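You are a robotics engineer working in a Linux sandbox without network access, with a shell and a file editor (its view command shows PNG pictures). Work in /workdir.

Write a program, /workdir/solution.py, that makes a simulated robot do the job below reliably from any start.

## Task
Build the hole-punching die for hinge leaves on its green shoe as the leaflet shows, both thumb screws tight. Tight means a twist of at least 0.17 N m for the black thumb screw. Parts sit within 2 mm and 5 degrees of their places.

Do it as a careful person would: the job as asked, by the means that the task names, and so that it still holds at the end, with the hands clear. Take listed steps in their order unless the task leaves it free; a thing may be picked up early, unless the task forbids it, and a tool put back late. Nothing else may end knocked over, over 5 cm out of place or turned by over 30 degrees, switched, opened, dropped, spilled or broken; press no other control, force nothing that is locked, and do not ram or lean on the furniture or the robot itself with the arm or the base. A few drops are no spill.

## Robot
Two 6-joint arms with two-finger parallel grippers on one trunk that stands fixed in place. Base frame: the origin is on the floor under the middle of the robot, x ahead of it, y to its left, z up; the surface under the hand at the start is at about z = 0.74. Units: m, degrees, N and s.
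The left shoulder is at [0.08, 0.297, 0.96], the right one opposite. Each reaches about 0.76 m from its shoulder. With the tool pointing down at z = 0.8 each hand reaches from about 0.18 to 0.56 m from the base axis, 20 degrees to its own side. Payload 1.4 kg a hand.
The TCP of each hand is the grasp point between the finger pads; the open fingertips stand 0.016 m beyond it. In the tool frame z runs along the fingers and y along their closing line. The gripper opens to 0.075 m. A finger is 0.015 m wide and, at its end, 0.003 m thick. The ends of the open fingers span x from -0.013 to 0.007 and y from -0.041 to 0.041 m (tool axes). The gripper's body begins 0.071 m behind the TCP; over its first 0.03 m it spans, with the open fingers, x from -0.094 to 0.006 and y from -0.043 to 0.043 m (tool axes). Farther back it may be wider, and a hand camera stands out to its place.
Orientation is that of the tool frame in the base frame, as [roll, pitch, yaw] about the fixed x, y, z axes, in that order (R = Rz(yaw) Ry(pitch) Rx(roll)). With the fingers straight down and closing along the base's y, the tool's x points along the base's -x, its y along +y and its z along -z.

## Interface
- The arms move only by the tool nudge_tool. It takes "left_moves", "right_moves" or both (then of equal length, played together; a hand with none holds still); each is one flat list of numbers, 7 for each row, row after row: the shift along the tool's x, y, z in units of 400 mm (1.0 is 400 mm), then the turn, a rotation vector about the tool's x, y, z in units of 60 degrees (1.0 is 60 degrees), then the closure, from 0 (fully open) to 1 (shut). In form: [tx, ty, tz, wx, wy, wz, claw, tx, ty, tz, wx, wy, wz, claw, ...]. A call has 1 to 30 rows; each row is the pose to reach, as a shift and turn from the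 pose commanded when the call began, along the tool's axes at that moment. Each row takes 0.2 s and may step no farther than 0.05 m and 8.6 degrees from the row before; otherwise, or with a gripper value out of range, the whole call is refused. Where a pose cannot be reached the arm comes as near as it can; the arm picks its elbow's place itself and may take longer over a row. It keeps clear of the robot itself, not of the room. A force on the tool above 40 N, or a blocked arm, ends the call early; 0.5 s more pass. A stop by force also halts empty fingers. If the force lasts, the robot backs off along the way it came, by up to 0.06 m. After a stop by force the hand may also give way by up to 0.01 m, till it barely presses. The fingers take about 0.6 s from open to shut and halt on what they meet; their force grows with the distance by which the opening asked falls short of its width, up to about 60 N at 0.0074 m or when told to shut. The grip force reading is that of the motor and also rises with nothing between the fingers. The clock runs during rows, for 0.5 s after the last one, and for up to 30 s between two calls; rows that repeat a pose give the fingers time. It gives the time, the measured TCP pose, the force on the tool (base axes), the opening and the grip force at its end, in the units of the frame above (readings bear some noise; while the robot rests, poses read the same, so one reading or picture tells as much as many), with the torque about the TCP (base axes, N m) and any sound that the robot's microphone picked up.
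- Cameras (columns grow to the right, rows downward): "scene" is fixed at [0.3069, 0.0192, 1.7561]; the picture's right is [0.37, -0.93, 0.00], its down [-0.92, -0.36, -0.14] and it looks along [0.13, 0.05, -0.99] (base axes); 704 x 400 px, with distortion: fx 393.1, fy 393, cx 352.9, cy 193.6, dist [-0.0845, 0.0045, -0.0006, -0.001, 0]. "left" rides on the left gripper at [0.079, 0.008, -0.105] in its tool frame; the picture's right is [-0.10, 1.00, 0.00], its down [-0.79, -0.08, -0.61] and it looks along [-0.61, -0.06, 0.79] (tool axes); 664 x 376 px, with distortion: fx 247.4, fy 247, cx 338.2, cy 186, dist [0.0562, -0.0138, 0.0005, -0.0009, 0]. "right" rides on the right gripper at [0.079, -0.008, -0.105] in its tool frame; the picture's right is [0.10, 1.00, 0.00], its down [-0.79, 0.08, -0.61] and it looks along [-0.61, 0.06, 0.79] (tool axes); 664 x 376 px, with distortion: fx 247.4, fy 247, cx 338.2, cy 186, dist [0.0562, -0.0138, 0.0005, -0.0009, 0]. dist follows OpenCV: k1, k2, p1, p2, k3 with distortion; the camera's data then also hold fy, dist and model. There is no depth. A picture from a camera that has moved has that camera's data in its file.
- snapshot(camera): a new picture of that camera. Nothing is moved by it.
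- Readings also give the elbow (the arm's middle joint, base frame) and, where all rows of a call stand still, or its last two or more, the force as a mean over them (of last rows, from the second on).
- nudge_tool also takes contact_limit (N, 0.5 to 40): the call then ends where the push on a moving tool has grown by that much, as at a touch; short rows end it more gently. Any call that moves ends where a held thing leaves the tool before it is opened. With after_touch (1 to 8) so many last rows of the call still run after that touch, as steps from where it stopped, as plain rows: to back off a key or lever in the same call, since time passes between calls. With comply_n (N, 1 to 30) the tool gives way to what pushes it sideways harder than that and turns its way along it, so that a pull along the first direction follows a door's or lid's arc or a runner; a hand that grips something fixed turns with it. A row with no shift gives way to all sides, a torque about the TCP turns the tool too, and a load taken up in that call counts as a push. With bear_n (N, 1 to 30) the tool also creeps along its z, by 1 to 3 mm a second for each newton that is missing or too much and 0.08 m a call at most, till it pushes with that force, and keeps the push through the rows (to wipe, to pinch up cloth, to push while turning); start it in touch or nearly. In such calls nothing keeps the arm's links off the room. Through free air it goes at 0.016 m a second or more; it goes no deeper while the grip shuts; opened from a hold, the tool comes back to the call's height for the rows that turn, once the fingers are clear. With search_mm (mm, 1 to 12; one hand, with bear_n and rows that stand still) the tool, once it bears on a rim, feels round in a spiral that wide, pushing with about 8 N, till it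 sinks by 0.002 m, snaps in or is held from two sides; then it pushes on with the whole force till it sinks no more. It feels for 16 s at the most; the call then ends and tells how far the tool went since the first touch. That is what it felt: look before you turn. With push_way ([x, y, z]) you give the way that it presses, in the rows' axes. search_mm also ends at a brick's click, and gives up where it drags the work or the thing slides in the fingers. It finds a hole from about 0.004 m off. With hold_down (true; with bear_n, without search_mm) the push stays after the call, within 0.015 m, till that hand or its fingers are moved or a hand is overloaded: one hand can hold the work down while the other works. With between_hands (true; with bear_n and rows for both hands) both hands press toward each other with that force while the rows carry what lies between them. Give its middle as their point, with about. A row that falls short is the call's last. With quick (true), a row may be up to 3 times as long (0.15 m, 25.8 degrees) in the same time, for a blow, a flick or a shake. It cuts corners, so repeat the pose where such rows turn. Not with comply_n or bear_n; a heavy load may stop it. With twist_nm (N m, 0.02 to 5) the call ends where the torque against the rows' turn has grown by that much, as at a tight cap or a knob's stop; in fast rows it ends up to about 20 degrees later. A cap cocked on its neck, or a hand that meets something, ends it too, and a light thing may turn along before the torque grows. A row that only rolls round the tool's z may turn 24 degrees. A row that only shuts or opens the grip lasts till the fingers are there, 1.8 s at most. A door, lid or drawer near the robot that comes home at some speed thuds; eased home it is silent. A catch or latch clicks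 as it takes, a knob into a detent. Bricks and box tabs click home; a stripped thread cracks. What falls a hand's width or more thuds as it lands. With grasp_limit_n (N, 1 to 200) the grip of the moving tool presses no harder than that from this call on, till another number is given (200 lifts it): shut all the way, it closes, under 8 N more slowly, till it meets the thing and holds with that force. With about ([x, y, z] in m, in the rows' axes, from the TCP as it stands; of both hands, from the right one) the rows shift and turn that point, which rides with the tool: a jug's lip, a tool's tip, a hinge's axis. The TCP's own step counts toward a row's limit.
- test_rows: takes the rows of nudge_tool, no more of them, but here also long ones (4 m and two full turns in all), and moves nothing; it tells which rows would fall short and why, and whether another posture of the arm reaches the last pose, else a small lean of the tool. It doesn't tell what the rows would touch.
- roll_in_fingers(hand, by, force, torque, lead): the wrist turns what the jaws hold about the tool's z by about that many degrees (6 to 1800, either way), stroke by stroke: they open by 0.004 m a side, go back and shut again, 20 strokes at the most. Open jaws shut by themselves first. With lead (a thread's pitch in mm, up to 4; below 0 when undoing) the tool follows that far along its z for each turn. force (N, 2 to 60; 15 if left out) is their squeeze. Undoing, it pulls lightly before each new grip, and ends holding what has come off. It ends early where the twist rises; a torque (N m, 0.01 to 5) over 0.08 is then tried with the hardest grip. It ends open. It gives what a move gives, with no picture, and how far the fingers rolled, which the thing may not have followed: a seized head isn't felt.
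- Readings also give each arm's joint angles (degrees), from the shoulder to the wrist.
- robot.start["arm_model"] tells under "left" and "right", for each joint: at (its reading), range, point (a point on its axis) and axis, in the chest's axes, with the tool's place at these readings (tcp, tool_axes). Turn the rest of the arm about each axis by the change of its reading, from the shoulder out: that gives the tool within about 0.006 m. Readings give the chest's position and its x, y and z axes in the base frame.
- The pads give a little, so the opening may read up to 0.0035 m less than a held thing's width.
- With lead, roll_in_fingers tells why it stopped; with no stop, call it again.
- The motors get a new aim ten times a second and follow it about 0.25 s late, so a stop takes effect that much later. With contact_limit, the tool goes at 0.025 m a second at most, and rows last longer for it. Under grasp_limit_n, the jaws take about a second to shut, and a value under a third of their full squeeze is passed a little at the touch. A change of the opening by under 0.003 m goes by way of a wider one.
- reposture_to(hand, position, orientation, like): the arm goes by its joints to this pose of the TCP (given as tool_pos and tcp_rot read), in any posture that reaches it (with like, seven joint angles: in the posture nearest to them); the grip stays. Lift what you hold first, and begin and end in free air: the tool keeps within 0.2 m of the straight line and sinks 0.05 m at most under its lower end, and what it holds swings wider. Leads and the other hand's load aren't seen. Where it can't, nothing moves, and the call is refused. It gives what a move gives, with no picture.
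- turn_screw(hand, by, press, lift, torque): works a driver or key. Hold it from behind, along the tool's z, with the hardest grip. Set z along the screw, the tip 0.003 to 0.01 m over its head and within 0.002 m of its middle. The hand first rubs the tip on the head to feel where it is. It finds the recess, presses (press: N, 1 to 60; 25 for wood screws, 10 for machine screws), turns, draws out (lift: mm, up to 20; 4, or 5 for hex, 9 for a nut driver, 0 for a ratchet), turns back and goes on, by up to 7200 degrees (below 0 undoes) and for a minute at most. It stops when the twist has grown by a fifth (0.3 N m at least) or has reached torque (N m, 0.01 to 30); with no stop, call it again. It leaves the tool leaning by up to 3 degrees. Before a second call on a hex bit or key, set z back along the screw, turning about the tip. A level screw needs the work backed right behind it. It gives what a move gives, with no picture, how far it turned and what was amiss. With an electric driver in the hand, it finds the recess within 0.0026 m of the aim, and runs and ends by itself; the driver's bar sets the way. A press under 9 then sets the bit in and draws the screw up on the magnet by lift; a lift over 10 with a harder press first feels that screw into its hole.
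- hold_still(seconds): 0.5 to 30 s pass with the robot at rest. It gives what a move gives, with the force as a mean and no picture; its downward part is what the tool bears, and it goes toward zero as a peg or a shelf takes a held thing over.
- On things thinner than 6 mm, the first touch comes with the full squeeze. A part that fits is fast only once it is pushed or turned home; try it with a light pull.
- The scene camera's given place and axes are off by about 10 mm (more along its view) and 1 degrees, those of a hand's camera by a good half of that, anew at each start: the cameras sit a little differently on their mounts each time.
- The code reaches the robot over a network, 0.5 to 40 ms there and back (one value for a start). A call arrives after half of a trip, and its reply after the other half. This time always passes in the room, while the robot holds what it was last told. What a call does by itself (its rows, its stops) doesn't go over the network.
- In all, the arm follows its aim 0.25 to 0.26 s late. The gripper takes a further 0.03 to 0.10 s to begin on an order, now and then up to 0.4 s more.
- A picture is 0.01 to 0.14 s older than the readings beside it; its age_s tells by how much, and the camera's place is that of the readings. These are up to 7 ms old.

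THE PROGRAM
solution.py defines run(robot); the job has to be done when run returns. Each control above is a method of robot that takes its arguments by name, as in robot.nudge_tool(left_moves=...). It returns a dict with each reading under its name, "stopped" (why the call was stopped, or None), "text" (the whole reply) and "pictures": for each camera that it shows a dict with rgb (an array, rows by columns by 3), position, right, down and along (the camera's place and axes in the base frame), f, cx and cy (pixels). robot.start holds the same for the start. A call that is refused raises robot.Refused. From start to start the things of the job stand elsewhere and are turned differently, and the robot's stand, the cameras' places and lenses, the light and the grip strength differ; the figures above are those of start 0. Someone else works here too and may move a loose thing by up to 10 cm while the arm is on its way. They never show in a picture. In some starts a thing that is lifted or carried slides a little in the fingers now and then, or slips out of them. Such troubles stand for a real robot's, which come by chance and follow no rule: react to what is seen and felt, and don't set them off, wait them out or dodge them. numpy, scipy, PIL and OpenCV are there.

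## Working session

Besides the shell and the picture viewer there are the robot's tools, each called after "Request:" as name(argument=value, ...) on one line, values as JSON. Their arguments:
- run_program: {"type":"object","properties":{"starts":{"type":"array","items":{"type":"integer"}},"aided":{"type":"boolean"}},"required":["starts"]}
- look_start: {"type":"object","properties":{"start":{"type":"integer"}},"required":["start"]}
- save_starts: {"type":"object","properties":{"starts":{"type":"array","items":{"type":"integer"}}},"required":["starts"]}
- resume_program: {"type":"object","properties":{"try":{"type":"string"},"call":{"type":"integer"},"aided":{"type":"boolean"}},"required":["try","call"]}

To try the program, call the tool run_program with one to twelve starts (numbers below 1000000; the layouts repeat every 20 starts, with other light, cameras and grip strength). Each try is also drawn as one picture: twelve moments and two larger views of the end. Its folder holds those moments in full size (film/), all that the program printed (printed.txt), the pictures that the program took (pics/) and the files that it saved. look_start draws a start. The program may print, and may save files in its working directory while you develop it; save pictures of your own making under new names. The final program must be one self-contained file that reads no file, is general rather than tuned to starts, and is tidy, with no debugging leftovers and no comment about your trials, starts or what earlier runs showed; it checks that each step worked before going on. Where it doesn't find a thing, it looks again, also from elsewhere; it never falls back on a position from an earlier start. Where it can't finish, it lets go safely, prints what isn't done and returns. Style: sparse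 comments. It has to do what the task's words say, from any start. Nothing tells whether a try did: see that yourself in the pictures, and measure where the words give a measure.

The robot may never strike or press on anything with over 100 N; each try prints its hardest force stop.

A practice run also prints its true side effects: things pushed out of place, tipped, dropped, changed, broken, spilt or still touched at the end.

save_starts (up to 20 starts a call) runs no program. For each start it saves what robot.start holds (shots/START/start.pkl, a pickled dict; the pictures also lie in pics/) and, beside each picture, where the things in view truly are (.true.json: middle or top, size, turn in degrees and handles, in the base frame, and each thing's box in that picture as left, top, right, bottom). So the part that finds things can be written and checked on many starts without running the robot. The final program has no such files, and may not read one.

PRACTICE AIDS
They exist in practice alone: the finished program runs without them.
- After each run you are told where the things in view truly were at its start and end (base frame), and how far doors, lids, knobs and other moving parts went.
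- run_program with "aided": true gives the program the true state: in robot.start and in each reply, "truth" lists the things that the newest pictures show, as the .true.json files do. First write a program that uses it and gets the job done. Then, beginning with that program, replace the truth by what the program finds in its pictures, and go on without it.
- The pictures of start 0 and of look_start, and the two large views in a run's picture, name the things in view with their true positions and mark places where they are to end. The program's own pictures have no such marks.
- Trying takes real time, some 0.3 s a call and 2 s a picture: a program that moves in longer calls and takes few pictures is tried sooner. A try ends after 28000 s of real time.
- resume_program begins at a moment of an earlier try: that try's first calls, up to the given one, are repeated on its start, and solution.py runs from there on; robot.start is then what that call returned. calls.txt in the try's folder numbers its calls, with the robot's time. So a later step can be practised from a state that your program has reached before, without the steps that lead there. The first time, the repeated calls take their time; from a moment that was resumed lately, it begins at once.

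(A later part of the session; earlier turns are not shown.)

```bash
cd /workdir; cat w/dev_solution.py; cat src/c_arm.py
```

```text
import sys,os; sys.path.insert(0,'/workdir/lib')
from dbg import *
def sabotage():
    old=Job.advance; done=[]
    def advance(s):
        if not done and s.shoe and s.open_seats() and s.open_seats()[0][0]=='punch' and not any(a.held for a in s.arms):
            done.append(1); g=s.world.all('pillar')[0]; seat=g.seat; print('SABOTAGE')
            arm=s.fetch([g],seat); p,R,_=arm.tool()
            arm.follow(arm.line((p+.028*UP,R,.004)),2); arm.follow(arm.line((p+[.008,.002,.028],R,.004)),2)
            arm.bear(arm.line((p+[.008,.002,.012],R,.004))); arm.ease(); s.let_go(arm)
            g.p,g.R=seat.home(); g.loosen(2,2); g.tie(s.shoe,seat.point,[1.2,1.2,.3],1); s.suspects|=set(s.world.all('pillar'))
        return old(s)
    Job.advance=advance
def run(robot):
    if int(os.getcwd().split('start')[-1]) in (102,110): sabotage()
    dev_run(robot)


# ---------------------------------------------------------------- arms

# The errors of an arm: of its joints (fixed, under its weight, under a load, backlash, scale, unruly), its base and its camera.
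OFFSET, SAG, YIELD, PLAY, GAIN, DRIFT, BASE, MOUNT = (slice(6 * i, 6 * i + 6) for i in range(8))
DRIFT_SIGMA = np.array([.05, .05, .07, .1, .1, .1])
STIFFNESS = np.array([80, 80, 80, 10, 10, 10.]) * DEG
HAND_SOLIDS = [Solid(corners((-94, 8), (-48, 48), (-69, -150))), Solid(corners((66, 100), (-26, 26), (-95, -126))),
               Solid(corners((8, 70), (-16, 16), (-103, -121)))]
FULL_OPENING = .075
GRIP = 45
MOST_LEAD = .085
# A joint trails its command by friction, friction under load, an offset and sag under load.
LEAD = np.array([[.42, 0, 0, 0], [.9, .06, -.1, 0], [.7, .04, -.2, 0], [.8, 0, -.1, 0], [.7, 0, 0, 0], [.62, 0, 0, 0]])
LEAD_SIGMA = np.array([[.1, 0, .05, 0], [.3, .04, .2, .04], [.2, .05, .2, .05], [.2, .1, .2, .2], [.15, .1, .1, .2], [.15, .1, .1, .2]])
LEAD_SCATTER = np.array([.06, .25, .2, .15, .15, .15])


class Trouble(Exception):
    pass


class State:
    """What the motors of one arm read."""

    def __init__(self, q, lag, opening, force):
        self.q, self.lag, self.opening, self.force = q, lag, opening, force


class Arm:
    def __init__(self, robot, world, name):
        self.robot, self.world, self.name = robot, world, name
        self.side = 1 if name == 'left' else -1
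        self.errors = np.zeros(MOUNT.stop)
        self.errors[SAG] = [.05, .03, .03, .4, .4, .3]
        self.errors[YIELD] = [.05, .04, .03, .4, .5, .3]
        self.errors[PLAY] = [.14, .04, .02, .04, .1, .08]
        sigma = np.r_[[1, 1, 1.3, 1.8, 1.5, 1.5], [.02, .06, .15, .3, .3, .2], .2 * self.errors[YIELD],
                      [.03, .03, .03, .04, .04, .04], [.006] * 6, DRIFT_SIGMA, [.003] * 6, [.006] * 3, [.008] * 3]
        self.slot = world.add_states(np.diag(sigma ** 2))
        world.arms.append(self)
        along = unit(np.array([-.6094, -.0597 * self.side, .7906]))
        down = unit(cross(along, np.array([-.0975 * self.side, .9952, 0])))
        self.mount = np.array([.079, .0076 * self.side, -.1045]), np.c_[cross(down, along), down, along]
        self.lead = LEAD.copy()
        self.lead_covariance = [np.diag(sigma ** 2) for sigma in LEAD_SIGMA]
        self.trim = np.zeros(3)
        self.adrift = True
        self.held = None
        self.claw = 0.
        self.state = None
        self.read(robot.start)
        self.command = self.state.q.copy()

    # What is known about the pose

    def read(self, reply, force=np.zeros(3), via=None):
        q = np.delete(reply[self.name + '_joint angles'], 2)
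        p, R, points, axes = forward(self.side, q)
        read_R = Rotation.from_euler('xyz', reply[self.name + '_tcp_rot'], degrees=True).as_matrix()
        weight = 1 / np.array([1e-4] * 3 + [1e-3] * 3)
        J = jacobian(p, points, axes) * weight[:, None]
        miss = np.r_[reply[self.name + '_tool_pos'] - p, rotvec(read_R @ R.T)] * weight
        q = q + np.linalg.solve(J.T @ J + np.eye(6) / .04 ** 2, J.T @ miss)
        lag = np.zeros(6) if self.state is None else self.lag_at(q, via)
        if self.state is not None:
            self.wander(q - self.state.q)
        self.state = State(q, lag, reply[self.name + '_grip_width'], force + self.weight())
        self.twist = reply[self.name + '_torque'][2]
        self.felt = np.array(reply.get(self.name + '_mean force', reply[self.name + '_wrist_force']))  # DEV

    def weight(self):
        return -9.8 * UP * (self.held.shape.mass if self.held else 0)

    def lag_at(self, q, via):
        """Where each joint stands in its backlash, from -1 to 1, once it has gone to q, last turning back at via."""
        lag, before = self.state.lag, self.state.q
        for after in (q,) if via is None else (via, q):
            lag, before = np.clip(lag + (after - before) / np.maximum(self.errors[PLAY], .03), -1, 1), after
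        return lag

    def wander(self, step):
        """Lets the part of the joint errors that follows no rule change with the way gone."""
        if abs(step).max() < .01:
            return
        kept = np.exp(-norm(step) / 25 - .02)
        k = slice(self.slot.start + DRIFT.start, self.slot.start + DRIFT.stop)
        P = self.world.P
        P[k] *= kept
        P[:, k] *= kept
        P[k, k] += np.diag(DRIFT_SIGMA ** 2 * (1 - kept ** 2))
        self.errors[DRIFT] *= kept

    def correct(self, change):
        self.errors += change[self.slot]

    def error_terms(self, state):
        p, R, points, axes = forward(self.side, state.q)
        own, load = gravity_torque(R, points, axes), (cross(p - points, state.force) * axes).sum(1)
        return np.array([np.ones(6), own, load, -state.lag, state.q - [0, 60, 80, 20, 90, 0], np.ones(6)])

    def joint_errors(self, terms):
        return (self.errors[:DRIFT.stop].reshape(-1, 6) * terms).sum(0)

    def base(self):
        R = rot(self.errors[BASE][3:])
        return self.errors[BASE][:3] + self.shoulder - R @ self.shoulder, R

    @property
    def shoulder(self):
        return np.array([.06, .3 * self.side, .96])

    def tool(self, state=None):
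        """True pose of the tool, and its twist for a change of the filter's state."""
        state = state or self.state
        if not hasattr(state, 'terms'):
            state.terms = self.error_terms(state)
        p, R, points, axes = forward(self.side, state.q + self.joint_errors(state.terms))
        A = np.zeros((6, len(self.world.P)))
        own = A[:, self.slot]
        own[:, :DRIFT.stop] = np.tile(jacobian(p, points, axes), len(state.terms)) * state.terms.ravel()
        own[:, BASE] = lever(p - self.shoulder)
        shift, turn = self.base()
        return turn @ p + shift, turn @ R, A

    def camera_in_tool(self):
        return self.mount[0] + self.errors[MOUNT][:3], rot(self.errors[MOUNT][3:]) @ self.mount[1]

    def camera(self, state=None):
        p, R, A = self.tool(state)
        cp, cR = self.camera_in_tool()
        A = lever(R @ cp) @ A
        A[:, self.slot][:, MOUNT] = twice(R)
        return p + R @ cp, R @ cR, A

    def solids(self, state=None, whole=True):
        state = state or self.state
        p, R, _ = self.tool(state)
        fingers = [(solid, p + R[:, 1] * sign * state.opening / 2, R) for sign in (1, -1) for solid in FINGER_SOLIDS[sign]]
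        return fingers + [(solid, p, R) for solid in HAND_SOLIDS if whole]

    def angles(self, p, R):
        """Roughly the readings for a pose or for a stack of poses; nan where it is out of reach."""
        shift, turn = self.base()
        return inverse(self.side, (p - shift) @ turn, turn.T @ R) - self.errors[OFFSET]

    def joints_for(self, p, R, before=None):
        """The readings at which the tool truly has this pose."""
        rough, before = self.angles(p, R), before or self.state
        if np.isnan(rough).any():
            raise Trouble('a pose is out of reach')
        free = rough + self.errors[OFFSET] - self.joint_errors(self.error_terms(State(rough, before.lag, 0, self.weight())))
        lag = np.where(abs(free - before.q) > .03, np.sign(free - before.q), before.lag)
        return State(free + self.errors[PLAY] * (lag - before.lag), lag, before.opening, self.weight())

    def look(self):
        return View(self.robot.snapshot(camera=self.name)['pictures'][self.name], self)

    def calibrate_mount(self, views):
        """Finds how the camera sits on the hand from the fingers' outline in the mean of some pictures."""
        view = views[-1]
        mean = View({'rgb': np.mean([v.rgb for v in views], 0).astype(np.uint8), 'f': view.focal[0], 'fy': view.focal[1],
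                     'cx': view.centre[0], 'cy': view.centre[1], 'dist': view.dist}, self)
        mean.state = view.state
        lines = []
        for sign in (1, -1):
            V = (FINGER_OUTLINE + [0, view.state.opening / MM / 2, 0]) * [1, sign, 1]
            lines += [segment(V[i], V[i + 1], 2.5) for i in (0, 1, 2, 4, 5, 6)]
        lines, known, fits = np.vstack(lines) * MM, self.errors[MOUNT].copy(), []
        for shift in np.vstack([np.zeros(3), corners(*[(-6 * MM, 6 * MM)] * 3)]):
            self.errors[MOUNT] = known + np.r_[shift, 0, 0, 0]
            for _ in range(3):
                mean.locate()
                outline = Outline(mean, None, self.tool(view.state), lines, np.zeros(len(lines), bool))
                outline.prepare()
                change, learnt = self.world.align([outline])
                self.errors[MOUNT] += change[self.slot][MOUNT]
            fits.append((outline.fit, self.errors[MOUNT].copy(), learnt))
        dev('print', 'mount', [fit[0] for fit in fits], max(fits, key=lambda fit: fit[0])[1][:3] / MM)  # DEV
        _, self.errors[MOUNT], learnt = max(fits, key=lambda fit: fit[0])
        self.world.P -= (learnt + learnt.T) / 2

    # Motion

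    def distance(self, a, b):
        return norm(forward(self.side, a)[0] - forward(self.side, b)[0])

    def moves(self, rows):
        p0, R0 = forward(self.side, self.command)[:2]
        poses = [forward(self.side, q)[:2] for q in rows]
        return {self.name + '_moves': [float(x) for p, R in poses
                                       for x in (*(R0.T @ (p - p0) / .4), *(rotvec(R0.T @ R) / DEG / 60), self.claw)]}

    def send(self, commands, force=np.zeros(3), via=None, **options):
        """Plays joint commands as rows, cut into steps that the tool accepts."""
        rows, before = [], self.command
        last = forward(self.side, before)[:2]
        for q in commands:
            p, R = forward(self.side, q)[:2]
            count = int(max(norm(p - last[0]) / .045, norm(rotvec(last[1].T @ R)) / DEG / 7.8)) + 1
            rows += [before + (q - before) * (k + 1) / count for k in range(count)]
            before, last = q, (p, R)
        for i in range(0, len(rows), 30):
            reply = self.robot.nudge_tool(**self.moves(rows[i:i + 30]), **options)
            self.command = rows[i:i + 30][-1]
            self.read(reply, force, via if i + 30 >= len(rows) else None)
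            if reply['stopped'] or 'out of reach' in reply['text']:
                self.adrift = True
                if reply['stopped'] or norm(forward(self.side, self.command)[0] - reply[self.name + '_tool_pos']) > 6 * MM:
                    self.command = self.rest(self.state.q)
                    raise Trouble(reply['stopped'] or 'the arm fell short')
        return reply

    def reposture(self, q):
        """Goes to joint readings by an absolute order, after which the commanded pose is known again."""
        p, R = forward(self.side, q)[:2]
        orientation = Rotation.from_matrix(R).as_euler('xyz', degrees=True)
        self.read(self.robot.reposture_to(hand=self.name, position=p.tolist(), orientation=orientation.tolist(),
                                          like=np.insert(q, 2, 0).tolist()))
        self.command, self.adrift = q, False

    def anchor(self):
        self.reposture(self.rest(self.state.q))

    def allows(self, path):
        """Whether the robot's own body leaves room for these joint readings."""
        try:
            return "robot's body" not in self.robot.test_rows(**self.moves(path))['text']
        except self.robot.Refused:
            return True

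    def give(self, q, force):
        """By how much the joints yield to a force on the tool."""
        p, _, points, axes = forward(self.side, q)
        return (cross(p - points, force) * axes).sum(1) / STIFFNESS

    def lead_terms(self, q, way):
        _, R, points, axes = forward(self.side, q)
        torque = gravity_torque(R, points, axes)
        return np.c_[way, way * abs(torque), np.ones(6), torque]

    def rest(self, q, way=np.zeros(6)):
        """The command under which the joints come to q, going this way against their friction."""
        return q + (self.lead_terms(q, way) * self.lead).sum(1) - self.give(q, self.weight())

    def learn_lead(self, command, stretch):
        q, way = self.state.q, np.sign(stretch)
        terms, miss = self.lead_terms(q, way), command - self.rest(q, way)
        for j in np.flatnonzero((abs(stretch) > 1) & (abs(miss) < 1.5)):
            spread = self.lead_covariance[j] @ terms[j]
            gain = spread / (terms[j] @ spread + LEAD_SCATTER[j] ** 2)
            self.lead[j] += gain * miss[j]
            self.lead_covariance[j] -= np.outer(gain, spread)

    def learn_trim(self, miss):
        """Takes in by how much (shift and yaw) a landing fell short of its aim."""
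        most = np.array([2.5 * MM, 2.5 * MM, 1.2 * DEG])
        self.trim = np.clip(self.trim + .4 * np.clip(miss, -most, most), -1.5 * most, 1.5 * most)

    def leading(self, path, push=0.):
        """Commands that take the joints through a path while the tool pushes down, and each joint's last stretch."""
        commands, stretch, before = [], np.zeros(6), self.state.q
        for q in path:
            step = (q - before) * (abs(q - before) > .03)
            stretch, before = step + stretch * (step * stretch >= 0), before + step
            commands.append(self.rest(q, np.sign(stretch)) - self.give(q, push * UP))
        return commands, stretch

    def turning_point(self, path, stretch):
        return np.where(abs(stretch) > .5, path[-1] - stretch, self.state.q)

    def follow(self, path, hold=3, trim=0.):
        """Goes through joint readings and eases the motors there. Returns by how much the joints fell short."""
        commands, stretch = self.leading(path)
        commands = [c + trim for c in commands]
        self.send(commands + commands[-1:] * hold + [self.rest(path[-1])], via=self.turning_point(path, stretch))
        if not self.adrift and self.distance(path[-1], self.state.q) > .02:
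            self.ease()
            raise Trouble('the hand has met something')
        if hold >= 2:
            self.learn_lead(commands[-1], stretch)
        return path[-1] - self.state.q

    def line(self, *legs, state=None):
        """Joint readings along straight legs, each given by the true pose at its end and the length of its steps."""
        state = state or self.state
        p0, R0, _ = self.tool(state)
        path = []
        for p, R, step in legs:
            w = rotvec(R0.T @ R)
            count = int(max(norm(p - p0) / step, norm(w) / DEG / 6)) + 1
            for t in (np.arange(count) + 1) / count:
                state = self.joints_for(p0 + (p - p0) * t, R0 @ rot(w * t), state)
                path.append(state.q)
            p0, R0 = p, R
        return path

    def approach(self, p, R):
        """Joint readings that come down on a pose, each joint from the same side every time, so that its friction repeats."""
        tip, _, points, axes = forward(self.side, self.joints_for(p, R).q)
        J = jacobian(tip, points, axes)[:3]
        step = np.array([.9, 2, 2, 0, 0, 1.8])
        step[3:5] = np.linalg.lstsq(J[:2, 3:5], -J[:2] @ step, rcond=.2)[0]
        step[3:5] = np.copysign(abs(step[3:5]).clip(1, 6), step[3:5])
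        q = self.joints_for(p, R, State(self.joints_for(p, R).q - step, -np.sign(step), 0, self.weight())).q
        descent = [np.clip(q - step * t, JOINT_LOW, JOINT_HIGH) for t in (1, 1, *np.linspace(1, 0, 7))]
        return self.line((p + 12 * MM * UP, R, .012)) + descent

    def bear(self, path, push=0.):
        """Goes through joint readings toward something, and stays against it."""
        commands, stretch = self.leading(path, push)
        self.send(commands + commands[-1:] * 2, push * UP, self.turning_point(path, stretch))

    def press(self, more):
        """Pushes down harder by so many N, as far as the command may lead the soft joints."""
        change = -self.give(self.state.q, UP)
        more = np.clip((MOST_LEAD - self.distance(self.command, self.state.q)) / self.distance(self.command + change, self.command), 0, more)
        self.send([self.command + change * more * t for t in (.35, .7, 1, 1, 1)], self.state.force - self.weight() + more * UP)

    def sway(self, push):
        """Keeps pushing down and leans round in a circle, so that a part slides down a chamfer in spite of friction."""
        middle = self.rest(self.state.q) - self.give(self.state.q, push * UP)
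        forces = yawed(np.arange(14) * 60)[..., 0] * np.interp(np.arange(14), (0, 4, 10, 13), (1, 2.5, 3, 0))[:, None]
        self.send([middle + self.give(self.state.q, force) for force in forces] + [middle] * 2, push * UP)

    def ease(self):
        self.send([(self.command + self.rest(self.state.q)) / 2] + [self.rest(self.state.q)] * 2)

    def spans(self, body):
        return -4 * MM < self.state.opening - body.shape.width < (2 if body.shape.round else 18) * MM

    def set_opening(self, opening):
        self.claw = float(np.clip(1 - opening / FULL_OPENING, 0, 1))

    def grip(self, opening, force=GRIP):
        self.set_opening(opening)
        self.send([self.command] * 2, grasp_limit_n=force)
```

```bash
cd /workdir; sed -n 1,520p src/f_job.py
```

```text
# ---------------------------------------------------------------- the job

# Kind, its places along the shoe (mm), the height of its foot there (mm), and the kind that guides it in.
STEPS = [('dowel', (46, -46), -17, 'shoe'), ('die plate', (0,), 0, 'dowel'), ('bush', (0, 26, -26), 0, 'die plate'),
         ('pillar', (72, -72), -17, 'shoe'), ('spring', (72, -72), 0, 'pillar'), ('punch plate', (0,), 46, 'pillar'),
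         ('punch', (0, 26, -26), 23.3, 'punch plate'), ('top plate', (0,), 56, 'pillar'), ('screw', (46, -46), 56, 'top plate')]
# Poses of the left hand (point, heading, tilt); the right hand's are their mirror images.
PARK = ((.27, .40, .98), 10, 0)
SURVEY = [((.27, .37, .95), 5, -12), ((.46, .38, .92), 0, 0), ((.41, .20, .95), 40, 0), ((.44, .13, .925), -20, 1),
          ((.36, .22, .95), -60, 0), ((.30, .115, .935), -20, -10)]
PATCHES = corners((.66, .27, .47), (.42, .21, 0, -.21, -.42), (TABLE,))
LIKED_SPOTS = [(.36, 0), (.4, .18), (.4, -.18), (.3, .32), (.3, -.32)]
SEEN = .3
HOP = 10
LIFT = .03
ENTERED = 3.5 * MM
SCREW_HOME = 51 * MM
STROKE = 6
TIGHT = .28


def mirrored(arm, pose, shift=0):
    point, heading, tilt = pose
    return (np.array(point) + shift) * [1, arm.side, 1], tool_axes(heading * arm.side, tilt)


def hover_of(body):
    return .02 if body.shape.round else .028


def cocked(body):
    """How much higher a plate stands at its upper guide hole than at its middle."""
    return 0 if body.shape.round else abs(body.pose()[1][2, 1]) * .41 * body.shape.length


class Place:
    """Where a part can rest: on a point of a base, to which it sinks from the top of its guides."""

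    def __init__(self, base, point, turn=EYE, guides=()):
        self.base, self.point, self.turn, self.guides = base, np.array(point), turn, guides

    def home(self):
        return self.base.point(*self.point), self.base.R @ self.turn

    def tops(self):
        p = self.home()[0]
        return np.array([g.point(z=g.shape.height) if g.shape.round else g.point(*self.point[:2], g.shape.height)
                         for g in self.guides] or [p])

    def entry(self):
        tops = self.tops()
        if len(tops) == 2:
            return np.r_[tops[:, :2].mean(0), tops[:, 2].max()], yawed(wrap(bearing(tops[0] - tops[1]) - 90, 180))
        return tops[0], self.home()[1]

    def station(self, body):
        p, R = self.home()
        return Station(body, p, R, self.entry()[0][2] - p[2] + hover_of(body), False, bool(self.guides))

    def admit(self, body):
        """Counts a part as seated if it is seen to be home."""
        miss = body.p - self.home()[0]
        if norm(miss[:2]) < 3 * MM + .02 * self.point[2] and miss[2] < 2 * MM:
            body.tie(self.base, self.point, [1.2, 1.2, .3 + max(-miss[2] / MM - 2, 0)], 1)
            body.seat = self
        return body.seat is self

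    def depth(self, body):
        return self.entry()[0][2] - body.point()[2]

    def offset(self, body):
        """Shift and yaw of a part from the entry."""
        (p, R, _), (top, turn) = body.pose(), self.entry()
        return np.r_[(p - top)[:2], wrap(bearing(R[:, 0]) - bearing(turn[:, 0]), 180) * DEG * (not body.shape.round)]


def table_stands(body, turns):
    """Clear spots of the table, well within reach, for a part that is turned in each of these ways."""
    shape, shoe = body.shape, body.world.all('shoe')[0]
    relief = Relief(body.world.lying(but=body))
    spots = corners(np.arange(.26, .6, .02), np.arange(-.36, .37, .02), (TABLE,))
    spine = np.outer(np.linspace(-.5, .5, 9), EYE[1]) * (0 if shape.round else shape.length)
    margin = .025 + (shape.reach if shape.round else shape.width / 2)
    places = []
    for R in turns:
        free = spots[relief.height(spots[:, None] + spine @ R.T, margin).max(1) < TABLE + MM]
        for k in sorted({norm(free[:, :2] - liked, axis=1).argmin() for liked in LIKED_SPOTS if len(free)}):
            places.append(Place(shoe, (free[k] + shape.resting(R) - shoe.p) @ shoe.R, R))
    return places


def stands_for(body):
    """Places where a part can be put down for a while: on the tray, in the rack or on the table."""
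    world, shape = body.world, body.shape
    relief = Relief(world.lying(but=body))
    rack, tray = (world.all(kind)[0] for kind in ('rack', 'tray'))
    if shape.round:
        places = [Place(rack, hole, guides=[rack]) for hole in holes_for(shape)]
        turns = [EYE] if shape.even and shape.radius > shape.height / 5 else []
        if lean(body.pose()[1][:, 2]) > 30 or body.holder:
            turns += list(shape.laid(Relief([]), np.zeros((8, 3)), np.arange(0, 360, 45))[1])
    else:
        places, turns = [Place(tray, (x * MM, 0, 0)) for x in range(-80, 81, 20)], yawed([0, 45, 90, 135])
    free = [s for s in places if relief.height(placed(shape.lines[:, :3], *s.home()), .012).max() < s.base.p[2] + 3 * MM]
    return free + table_stands(body, turns)


class Hunt:
    """Guesses at how far a hole lies from where it is seen (shift and yaw). Each miss rules some of them out."""

    def __init__(self, random, span):
        self.span = span
        self.guesses = random.normal(size=(450, 3)) * [.7 * MM, .7 * MM, .35 * DEG * (span > 0)]
        self.guesses[::3] *= 2.4
        self.weights = np.ones(450)
        self.aim = np.zeros(3)

    def distance(self, a, b):
        d = abs(a - b)
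        return np.hypot(d[..., 0] + self.span * d[..., 2], d[..., 1])

    def chance(self, offset):
        return np.exp(-(self.distance(offset[..., None, :], self.guesses) / MM) ** 3)

    def missed(self, offset):
        self.weights *= 1 - .8 * self.chance(offset)
        self.aim = self.guesses[(self.chance(self.guesses) @ self.weights).argmax()]


def carrying(body, p, R, like):
    """The tool pose near the orientation like that brings the held body to a pose."""
    if body.shape.round:
        turn = rot(swing(like @ body.R[:, 2], R[:, 2])) @ like
    else:
        turn = R @ yawed(180 * ((like @ body.R)[:, 1] @ R[:, 1] < 0)) @ body.R.T
    return p - turn @ body.p, turn


class Job:
    def __init__(self, robot):
        self.robot, self.world = robot, World()
        self.arms = [Arm(robot, self.world, name) for name in ('left', 'right')]
        self.grasps = {kind: (Grasps.of_round if SHAPES[kind].round else Grasps.of_plate)(SHAPES[kind]) for kind, *_ in STEPS}
        self.shoe = None
        self.traces, self.leads, self.patches = [], [], list(PATCHES)
        self.suspects, self.centred = set(), False
        self.setbacks, self.detours, self.patience = 0, 0, 40

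    def other(self, arm):
        return self.arms[arm is self.arms[0]]

    # Going about

    def relief(self, floor=.04):
        return Relief(self.world.lying(), floor=TABLE + floor)

    def regain(self, arm):
        """Lifts an arm whose commanded pose is not known, and gives it a known one."""
        if arm.adrift:
            if self.gap(arm, [arm.state.q]) < ARM_GAP:
                self.back_off(min(self.arms, key=lambda one: (bool(one.held), -one.tool()[0][2]))
                              if self.setbacks % 3 else arm)
            p, R, _ = arm.tool()
            top = raised(arm, self.relief(), p, R)
            if top[2] > p[2] + .005:
                arm.follow(arm.line((top, R, .015)), 0)
            arm.anchor()

    def back_off(self, arm):
        """Takes a hand a little way from the other arm, as far as the things leave it room."""
        p, R, _ = arm.tool()
        shifts = .04 * corners((-1, 0, 1), (-1, 0, 1), (0, 1))
        free = np.all([depth_in(self.relief(), placed(outer_points(arm), p + t * shifts, R), 6 * MM) < 0 for t in (.3, .6, 1)], 0)
        shifts = shifts[free & (joint_room(arm.angles(p + shifts, np.tile(R, (len(shifts), 1, 1)))) > 2)]
        if len(shifts):
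            best = max(shifts, key=lambda shift: self.gap(arm, [arm.angles(p + shift, R)]))
            arm.follow(arm.line((p + best, R, .015)), 0)

    def route(self, arm, p, R):
        relief, (p0, R0, _) = self.relief(), arm.tool()
        gap = .025 + .1 * (arm.held.shape.reach if arm.held else 0)
        top = raised(arm, relief, p0, R0, gap)
        start, goal = (way_out(arm, relief, top, R0), R0), (raised(arm, relief, p, R, gap), R)
        path = arm.line((top, R0, .02), (*start, .01)) + crossing(arm, relief, start, goal, gap)
        return path + arm.line((p, R, .02), state=arm.joints_for(*goal))

    def gap(self, arm, path):
        other = self.other(arm)
        return gap_between(spheres_along(arm, path), spheres_along(other, [other.state.q])).min()

    def travel(self, arm, p, R, onward=()):
        """Takes a hand over the things to a pose, with the other arm out of its way there and onward."""
        self.regain(arm)
        path = self.route(arm, p, R)
        if self.gap(arm, path + list(onward)) < ARM_GAP:
            self.park(self.other(arm))
        arm.follow(path, 2)

    def park(self, arm):
        self.regain(arm)
        arm.follow(self.route(arm, *mirrored(arm, PARK)), 0)

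    def rise(self, arm):
        p, R, _ = arm.tool()
        arm.follow(arm.line((raised(arm, self.relief(), p, R), R, .012)), 2)

    def lower(self, arm, p, R):
        """Brings a hand straight down to a pose, anew while it ends too far off."""
        trim = np.zeros(6)
        for slack in np.array([0, 0, .3, .6, 1, 1.5]) * MM:
            trim = trim + .5 * arm.follow(arm.approach(p, R), 2, trim).clip(-.6, .6)
            miss = arm.tool()[0] - p
            dev('print', '   lower', miss / MM)  # DEV
            if norm(miss[:2]) < 2 * MM + slack and -2 * MM - slack < miss[2] < 1.2 * MM + slack:
                return
        self.rise(arm)
        raise Trouble('the hand does not get down to the part')

    # Seeing

    def look(self, arms, focus=None):
        """Takes in a picture from each of these hands. Returns the best share seen of the focus, which is fitted last."""
        views = [arm.look() for arm in arms]
        for view in views:
            self.world.fit([view], [b for b in self.world.bodies if b is not focus])
        if focus:
            self.world.fit(views, [focus])
        dev('views', views, focus)  # DEV
        return max(view.share(focus) for view in views)

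    def sweep(self, shift):
        """Pictures of the whole table from both hands."""
        views = []
        for arm in self.arms:
            own = []
            for pose in SURVEY:
                arm.follow(between([arm.state.q, arm.joints_for(*mirrored(arm, pose, shift)).q], 6.5), 2)
                own.append(arm.look())
            arm.follow(between([arm.state.q, arm.joints_for(*mirrored(arm, PARK)).q], 6.5), 0)
            arm.calibrate_mount(own)
            views += own
        return sorted(views, key=lambda view: -colour_match('shoe', view.image.values()[:int(view.gripper_row):4, ::4]).sum())

    def survey(self):
        for arm in self.arms:
            arm.reposture(arm.joints_for(*mirrored(arm, PARK)).q)
        for shift in ((0, 0, 0), (-.03, .04, .01), (-.02, -.02, -.02)):
            views = self.sweep(np.array(shift))
            if self.find_fixture('shoe', views, np.arange(-30, 31, 6)):
                yaw = bearing(self.world.all('shoe')[0].R[:, 0])
                if all([self.find_fixture(kind, views, yaws) for kind, yaws in
                        (('rack', [yaw]), ('tray', [yaw]), ('leaflet', np.arange(-28, 29, 4)))]):
                    break
        else:
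            raise Trouble('the shoe, the rack, the tray and the leaflet are not all to be seen')
        self.shoe = self.world.all('shoe')[0]
        self.find_parts(Search(self.world, views), SURE)
        if {'dowel', 'pillar'} & set(self.missing()):
            self.traces.append(self.world.all('rack')[0].p)
        self.seek()
        dev('checkpoint', self, 'survey')  # DEV

    def find_fixture(self, kind, views, yaws):
        """The shoe, which sets the frame, is first sought in single views, as the arms' errors are not yet known."""
        first = kind == 'shoe'
        for chosen in [[view] for view in views[:3]] if first else [views]:
            found = [] if self.world.all(kind) else Search(self.world, chosen).fixture(kind, yaws)
            dev('print', kind, [f[0] for f in found[:2]])  # DEV
            if found and found[0][0] > .15:
                p, R = found[0][2:]
                clearness = lambda view: Search(self.world, [view]).edges(kind, p[None], R[None], 4)[0]
                ordered = chosen + [v for v in views if v not in chosen] if first else sorted(views, key=clearness)[::-1]
                self.world.add(kind, p, R, *(([25, 25, .01], [.01, .01, 3]) if first else ([3.5, 3.5, .3], [.3, .3, .5])))
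                self.refit(ordered)
        return bool(self.world.all(kind))

    def refit(self, views):
        for view in views:
            view.arm.wander(np.full(6, 10.))
            self.world.fit([view], self.world.bodies)
        for arm in self.arms:
            arm.wander(np.full(6, 10.))

    def missing(self):
        return [kind for kind, places, *_ in STEPS for _ in places[len(self.world.all(kind)):]]

    def find_parts(self, search, sure):
        """Adds the missing parts that a search finds. Faint finds are noted for a closer look."""
        known = len(self.world.bodies)
        search.parts(self.missing(), sure)
        self.leads += search.leads
        if len(self.world.bodies) > known:
            self.refit(search.views)
        for body in self.world.bodies[known:][::-1]:
            dev('print', ' found', body, body.certainty(search.views))  # DEV
            if self.world.has_room(body.shape, body.middle(), body):
                self.settle(body)
            else:
                self.world.bodies.remove(body)
        dev('views', search.views, None)  # DEV

    def seek(self, kind=None, least=FAIR):
        """Looks from nearby for the missing parts, or for one of a kind: where any was lost or glimpsed, then all over."""
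        for _ in range(2 * len(PATCHES)):
            wanted = [k for k in self.missing() if kind in (k, None)]
            leads = [(value, k, at) for value, k, at in self.leads if value > least and k in wanted and self.world.has_room(SHAPES[k], at)]
            if not wanted or not (self.traces or leads or self.patches):
                break
            if self.traces:
                self.examine(self.traces.pop(0), 4, .145, SURE)
            elif leads:
                _, glimpsed, middle = max(leads, key=lambda lead: lead[0])
                self.leads = [lead for lead in self.leads if norm(lead[2] - middle) > .03]
                self.examine(middle, 3, .07, least + .05)
                self.world.doubts.append((glimpsed, middle))
            else:
                self.examine(self.patches.pop(0), 2, .145, SURE)
        self.traces.clear()

    def examine(self, middle, count, half, sure):
        dev('print', 'SEEK', self.missing(), middle, count)  # DEV
        views = self.peer(middle, count)
        self.world.all('rack')[0].loosen([1, 1, 0], 0)
        self.refit(views)
        self.find_parts(Search(self.world, views, middle, (half, half), count > 2), sure)

    def peer(self, target, count):
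        """Pictures of a patch from several sides."""
        options = [(arm, *option) for arm in self.arms for option in zip(*vantages(arm, self.relief(.08), target, 55, .26)[:4])]
        ways = np.array([unit(eye - target) for *_, eye, _ in options])
        cost = np.array([cost + 2 * (1 - in_sight(self.world, eye, target[None] + .02 * UP, [])) if cost < 5 else cost + 2
                         for *_, eye, cost in options])
        views = []
        for _ in range(min(3 * count, len(options))):
            k = cost.argmin()
            arm, p, R = options[k][:3]
            cost += 4 * np.exp(8 * (ways @ ways[k] - 1))
            if len(views) < count and arm.allows([arm.joints_for(p, R).q]):
                self.travel(arm, p, R)
                views.append(arm.look())
        return views

    def settle(self, body):
        """Takes in that a round part stands in the rack, or stands or lies on what is under it."""
        shape = body.shape
        if not shape.round:
            return
        for rack in self.world.all('rack'):
            for hole in holes_for(shape):
                if lean(body.R[:, 2]) < 20 and norm((rack.point(*hole) - body.p) * [1, 1, .3]) < 6 * MM:
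                    body.loosen([.5, .5, 8], .5)
                    return body.tie(rack, hole, [.8, .8, .2], 4)
        middle, angle = body.middle(), lean(body.R[:, 2])
        under = Relief([b for b in self.world.lying() if not b.shape.round], middle, (.06, .06), MM)
        if abs(angle - 90) < 45:
            p, R = (x[0] for x in shape.laid(under, middle[None], bearing(body.R[None, :, 2])))
            height, rest = (p + R @ shape.centre)[2], lean(R[:, 2])
            near = abs(angle - rest) < 16 and -12 * MM < middle[2] - height < 5 * MM
        else:
            height, rest = under.height(middle) + shape.height / 2, 180 * (angle > 90)
            near = abs(angle - rest) < 9 and abs(middle[2] - height) < 4 * MM
        if near:
            body.loosen([.5, .5, 2], 2)
            body.rest_at(height, rest)

    def watch(self, worker, targets, path):
        """Brings the other hand to where its camera sees the work from the side. Tells whether there is such a place."""
        arm, target = self.other(worker), targets.mean(0)
        self.regain(arm)
        p, R, eyes, cost, centres = vantages(arm, self.relief(), target, 30, .15)
        own, now = worker.camera()[0] - target, arm.camera()
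        across = lambda eye: 3 * (unit(eye - target) @ unit(own)) ** 2
        hands = worker.solids(State(path[-1], worker.state.lag, worker.state.opening, np.zeros(3)))
        sight = lambda eye: in_sight(self.world, eye, targets, hands)
        C = (target - now[0]) @ now[1]
        if (norm(C) < .27 and abs(C[0]) < .8 * C[2] and -.6 < C[1] / C[2] < 0 and across(now[0]) < 1.3
                and self.gap(worker, path) > ARM_GAP and sight(now[0]) > .75 and not self.setbacks):
            return True
        cost = self.shaken(cost + across(eyes) + NO_WAY * (gap_between(centres, spheres_along(worker, path)) < ARM_GAP + .01))
        best = [k for k in np.argsort(cost)[:40 * len(targets) // 6] if cost[k] < NO_WAY]
        for k in sorted(best, key=lambda k: cost[k] + 6 * (1 - sight(eyes[k])))[:6]:
            try:
                route = self.route(arm, p[k], R[k])
            except Trouble:
                continue
            if self.gap(arm, route) > ARM_GAP and arm.allows(route[-1:]):
                arm.follow(route, 2)
                return True
        return False

    def eyes_on(self, worker, points, path):
        rings = points[:, None] + circle(0, 0, 2 * MM, 8 * MM, 6)[:, :3]
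        return [worker] + [self.other(worker)] * self.watch(worker, rings.reshape(-1, 3), path)

    # Taking

    def take(self, body, arm, grasp):
        """Grips a part with the tool at the given pose in the part's frame."""
        pose = lambda: (body.point(*grasp[0]), body.R @ grasp[1])
        p, R = pose()
        opening = Station(body, body.p, body.R, 0, True).opening(p, R)
        arm.set_opening(opening)
        self.travel(arm, raised(arm, self.relief(), p, R), R, [arm.joints_for(p, R).q])
        body.loosen([1.5, 1.5, .1], [.1, .1, 1])
        if 0 <= self.look([arm], body) < SEEN and not self.world.doubted(body.kind, body.middle()):
            raise self.lose(body)
        self.lower(arm, *pose())
        self.look([arm], body)
        arm.grip(0, GRIP if body.shape.round else 60)
        dev('print', '   grip', arm.state.opening / MM)  # DEV
        if not arm.spans(body):
            arm.grip(max(opening, arm.state.opening + 6 * MM))
            self.rise(arm)
            raise self.lose(body)
        body.pass_to(arm)
        arm.held, body.misses = body, 0
        body.centre_in_hand()

    def lift(self, arm):
        self.rise(arm)
        self.sight_load(arm, [arm], 1, 3)

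    def lose(self, body):
        self.traces.append(body.middle() * [1, 1, 0] + (TABLE + .01) * UP)
        self.patches = sorted(PATCHES, key=lambda patch: norm(patch - self.traces[-1]))
        self.world.doubt(body)
        return Trouble(f'the {body.kind} is not where it should be')

    def check_load(self, arm):
        body = arm.held
        if not arm.spans(body):
            body.pass_to(None)
            arm.held = None
            raise self.lose(body)

    # Putting

    def sight_load(self, arm, eyes, shift, turn):
        """Finds how the part lies in the fingers, allowing for more and more of a slide."""
        self.check_load(arm)
        for scale in (1, 3):
            arm.held.loosen([shift * scale, .1, shift * scale], [.2, turn * scale, .2])
            if self.look(eyes, arm.held) > SEEN + .1:
                return

    def put(self, arm, place):
        """Sets the held part into a place and lets go. Returns the hands that see it."""
        body = arm.held
        for _ in range(2):
            like = self.attitude(arm, place)
            top, turn = place.entry()
            hover = carrying(body, top + hover_of(body) * UP, turn, like)
            down, up = carrying(body, *place.home(), like), (raised(arm, self.relief(), *hover), hover[1])
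            onward = [arm.joints_for(*pose).q for pose in (up, down, hover)]
            self.travel(arm, *hover, onward)
            eyes = self.eyes_on(arm, place.tops(), onward)
            self.sight_load(arm, eyes, len(eyes), 2 * len(eyes))
            if norm(carrying(body, *place.home(), like)[0] - down[0]) < 5 * MM:
                break
        if not place.guides:
            arm.bear(arm.approach(*carrying(body, top - 2.5 * MM * UP, turn, like)))
            arm.ease()
        elif not self.insert(arm, place, like, eyes):
            self.rise(arm)
            raise Trouble(f'the {body.kind} does not go in')
        self.check_load(arm)
        self.let_go(arm)
        return eyes

    def insert(self, arm, place, like, eyes):
        """Lowers the held part onto its guides again and again till it goes in, and pushes it home. Tells whether it did."""
        body, tops = arm.held, place.tops()
        hunt, strays = Hunt(self.world.random, norm(tops[0] - tops[-1]) / 2), 0
        for _ in range(16):
            (top, turn), aim = place.entry(), hunt.aim + arm.trim * [1, 1, not body.shape.round]
            pose = lambda p, up: carrying(body, p + aim * [1, 1, 0] + up * UP, rot(aim * UP) @ turn, like)
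            arm.bear(arm.approach(*pose(top, -2.5 * MM)))
            landed, blocked, pushed = place.offset(body), place.depth(body) < -3 * MM, False
            dev('print', '   landed', landed / [MM, MM, DEG], place.depth(body) / MM, 'aim', hunt.aim / [MM, MM, DEG], 'trim', arm.trim / [MM, MM, DEG])  # DEV
            if not blocked:
                arm.learn_trim(hunt.aim - landed)
            if blocked or hunt.distance(landed, hunt.aim) > 4 * MM:
                strays += 1
            elif hunt.distance(landed, hunt.aim) > 1.8 * MM and place.depth(body) < ENTERED:
                continue
            else:
                try:
                    pushed = self.enter(arm, place, eyes)
                    if pushed:
                        arm.bear(arm.line((*pose(place.home()[0], -3 * MM), 5 * MM)), 1.5)
                        arm.press(7)
                        dev('print', '   pushed', (body.point() - place.home()[0]) / MM, arm.felt)  # DEV
                except Trouble:
                    if not arm.adrift:
                        raise
                    dev('print', '   STOPPED in contact')  # DEV
                    arm.anchor()
                    strays += 1
            arm.ease()
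            self.stir()
            self.sight_load(arm, eyes, .5, 1.5)
            depth, way = place.depth(body), (top - place.home()[0])[2]
            dev('print', '   seen', place.offset(body) / [MM, MM, DEG], depth / MM, 'cocked', cocked(body) / MM)  # DEV
            if pushed and depth > min(.75 * way, way - 5 * MM):
                return True
            hunt.missed(place.offset(body))
            if depth + cocked(body) > 2 * ENTERED:
                self.suspects |= {guide for guide in place.guides if guide.shape.round}
            if cocked(body) > ENTERED:
                # Lifted as it is, the plate would wedge on its guide.
                arm.follow(arm.line((*pose(top, cocked(body) - depth), 3 * MM)), 1)
            if strays > 3:
                break
        return False

    def enter(self, arm, place, eyes):
        """Presses on a part that has landed. Tells whether it sinks in; a plate must be seen to do so at both ends."""
        body = arm.held
```

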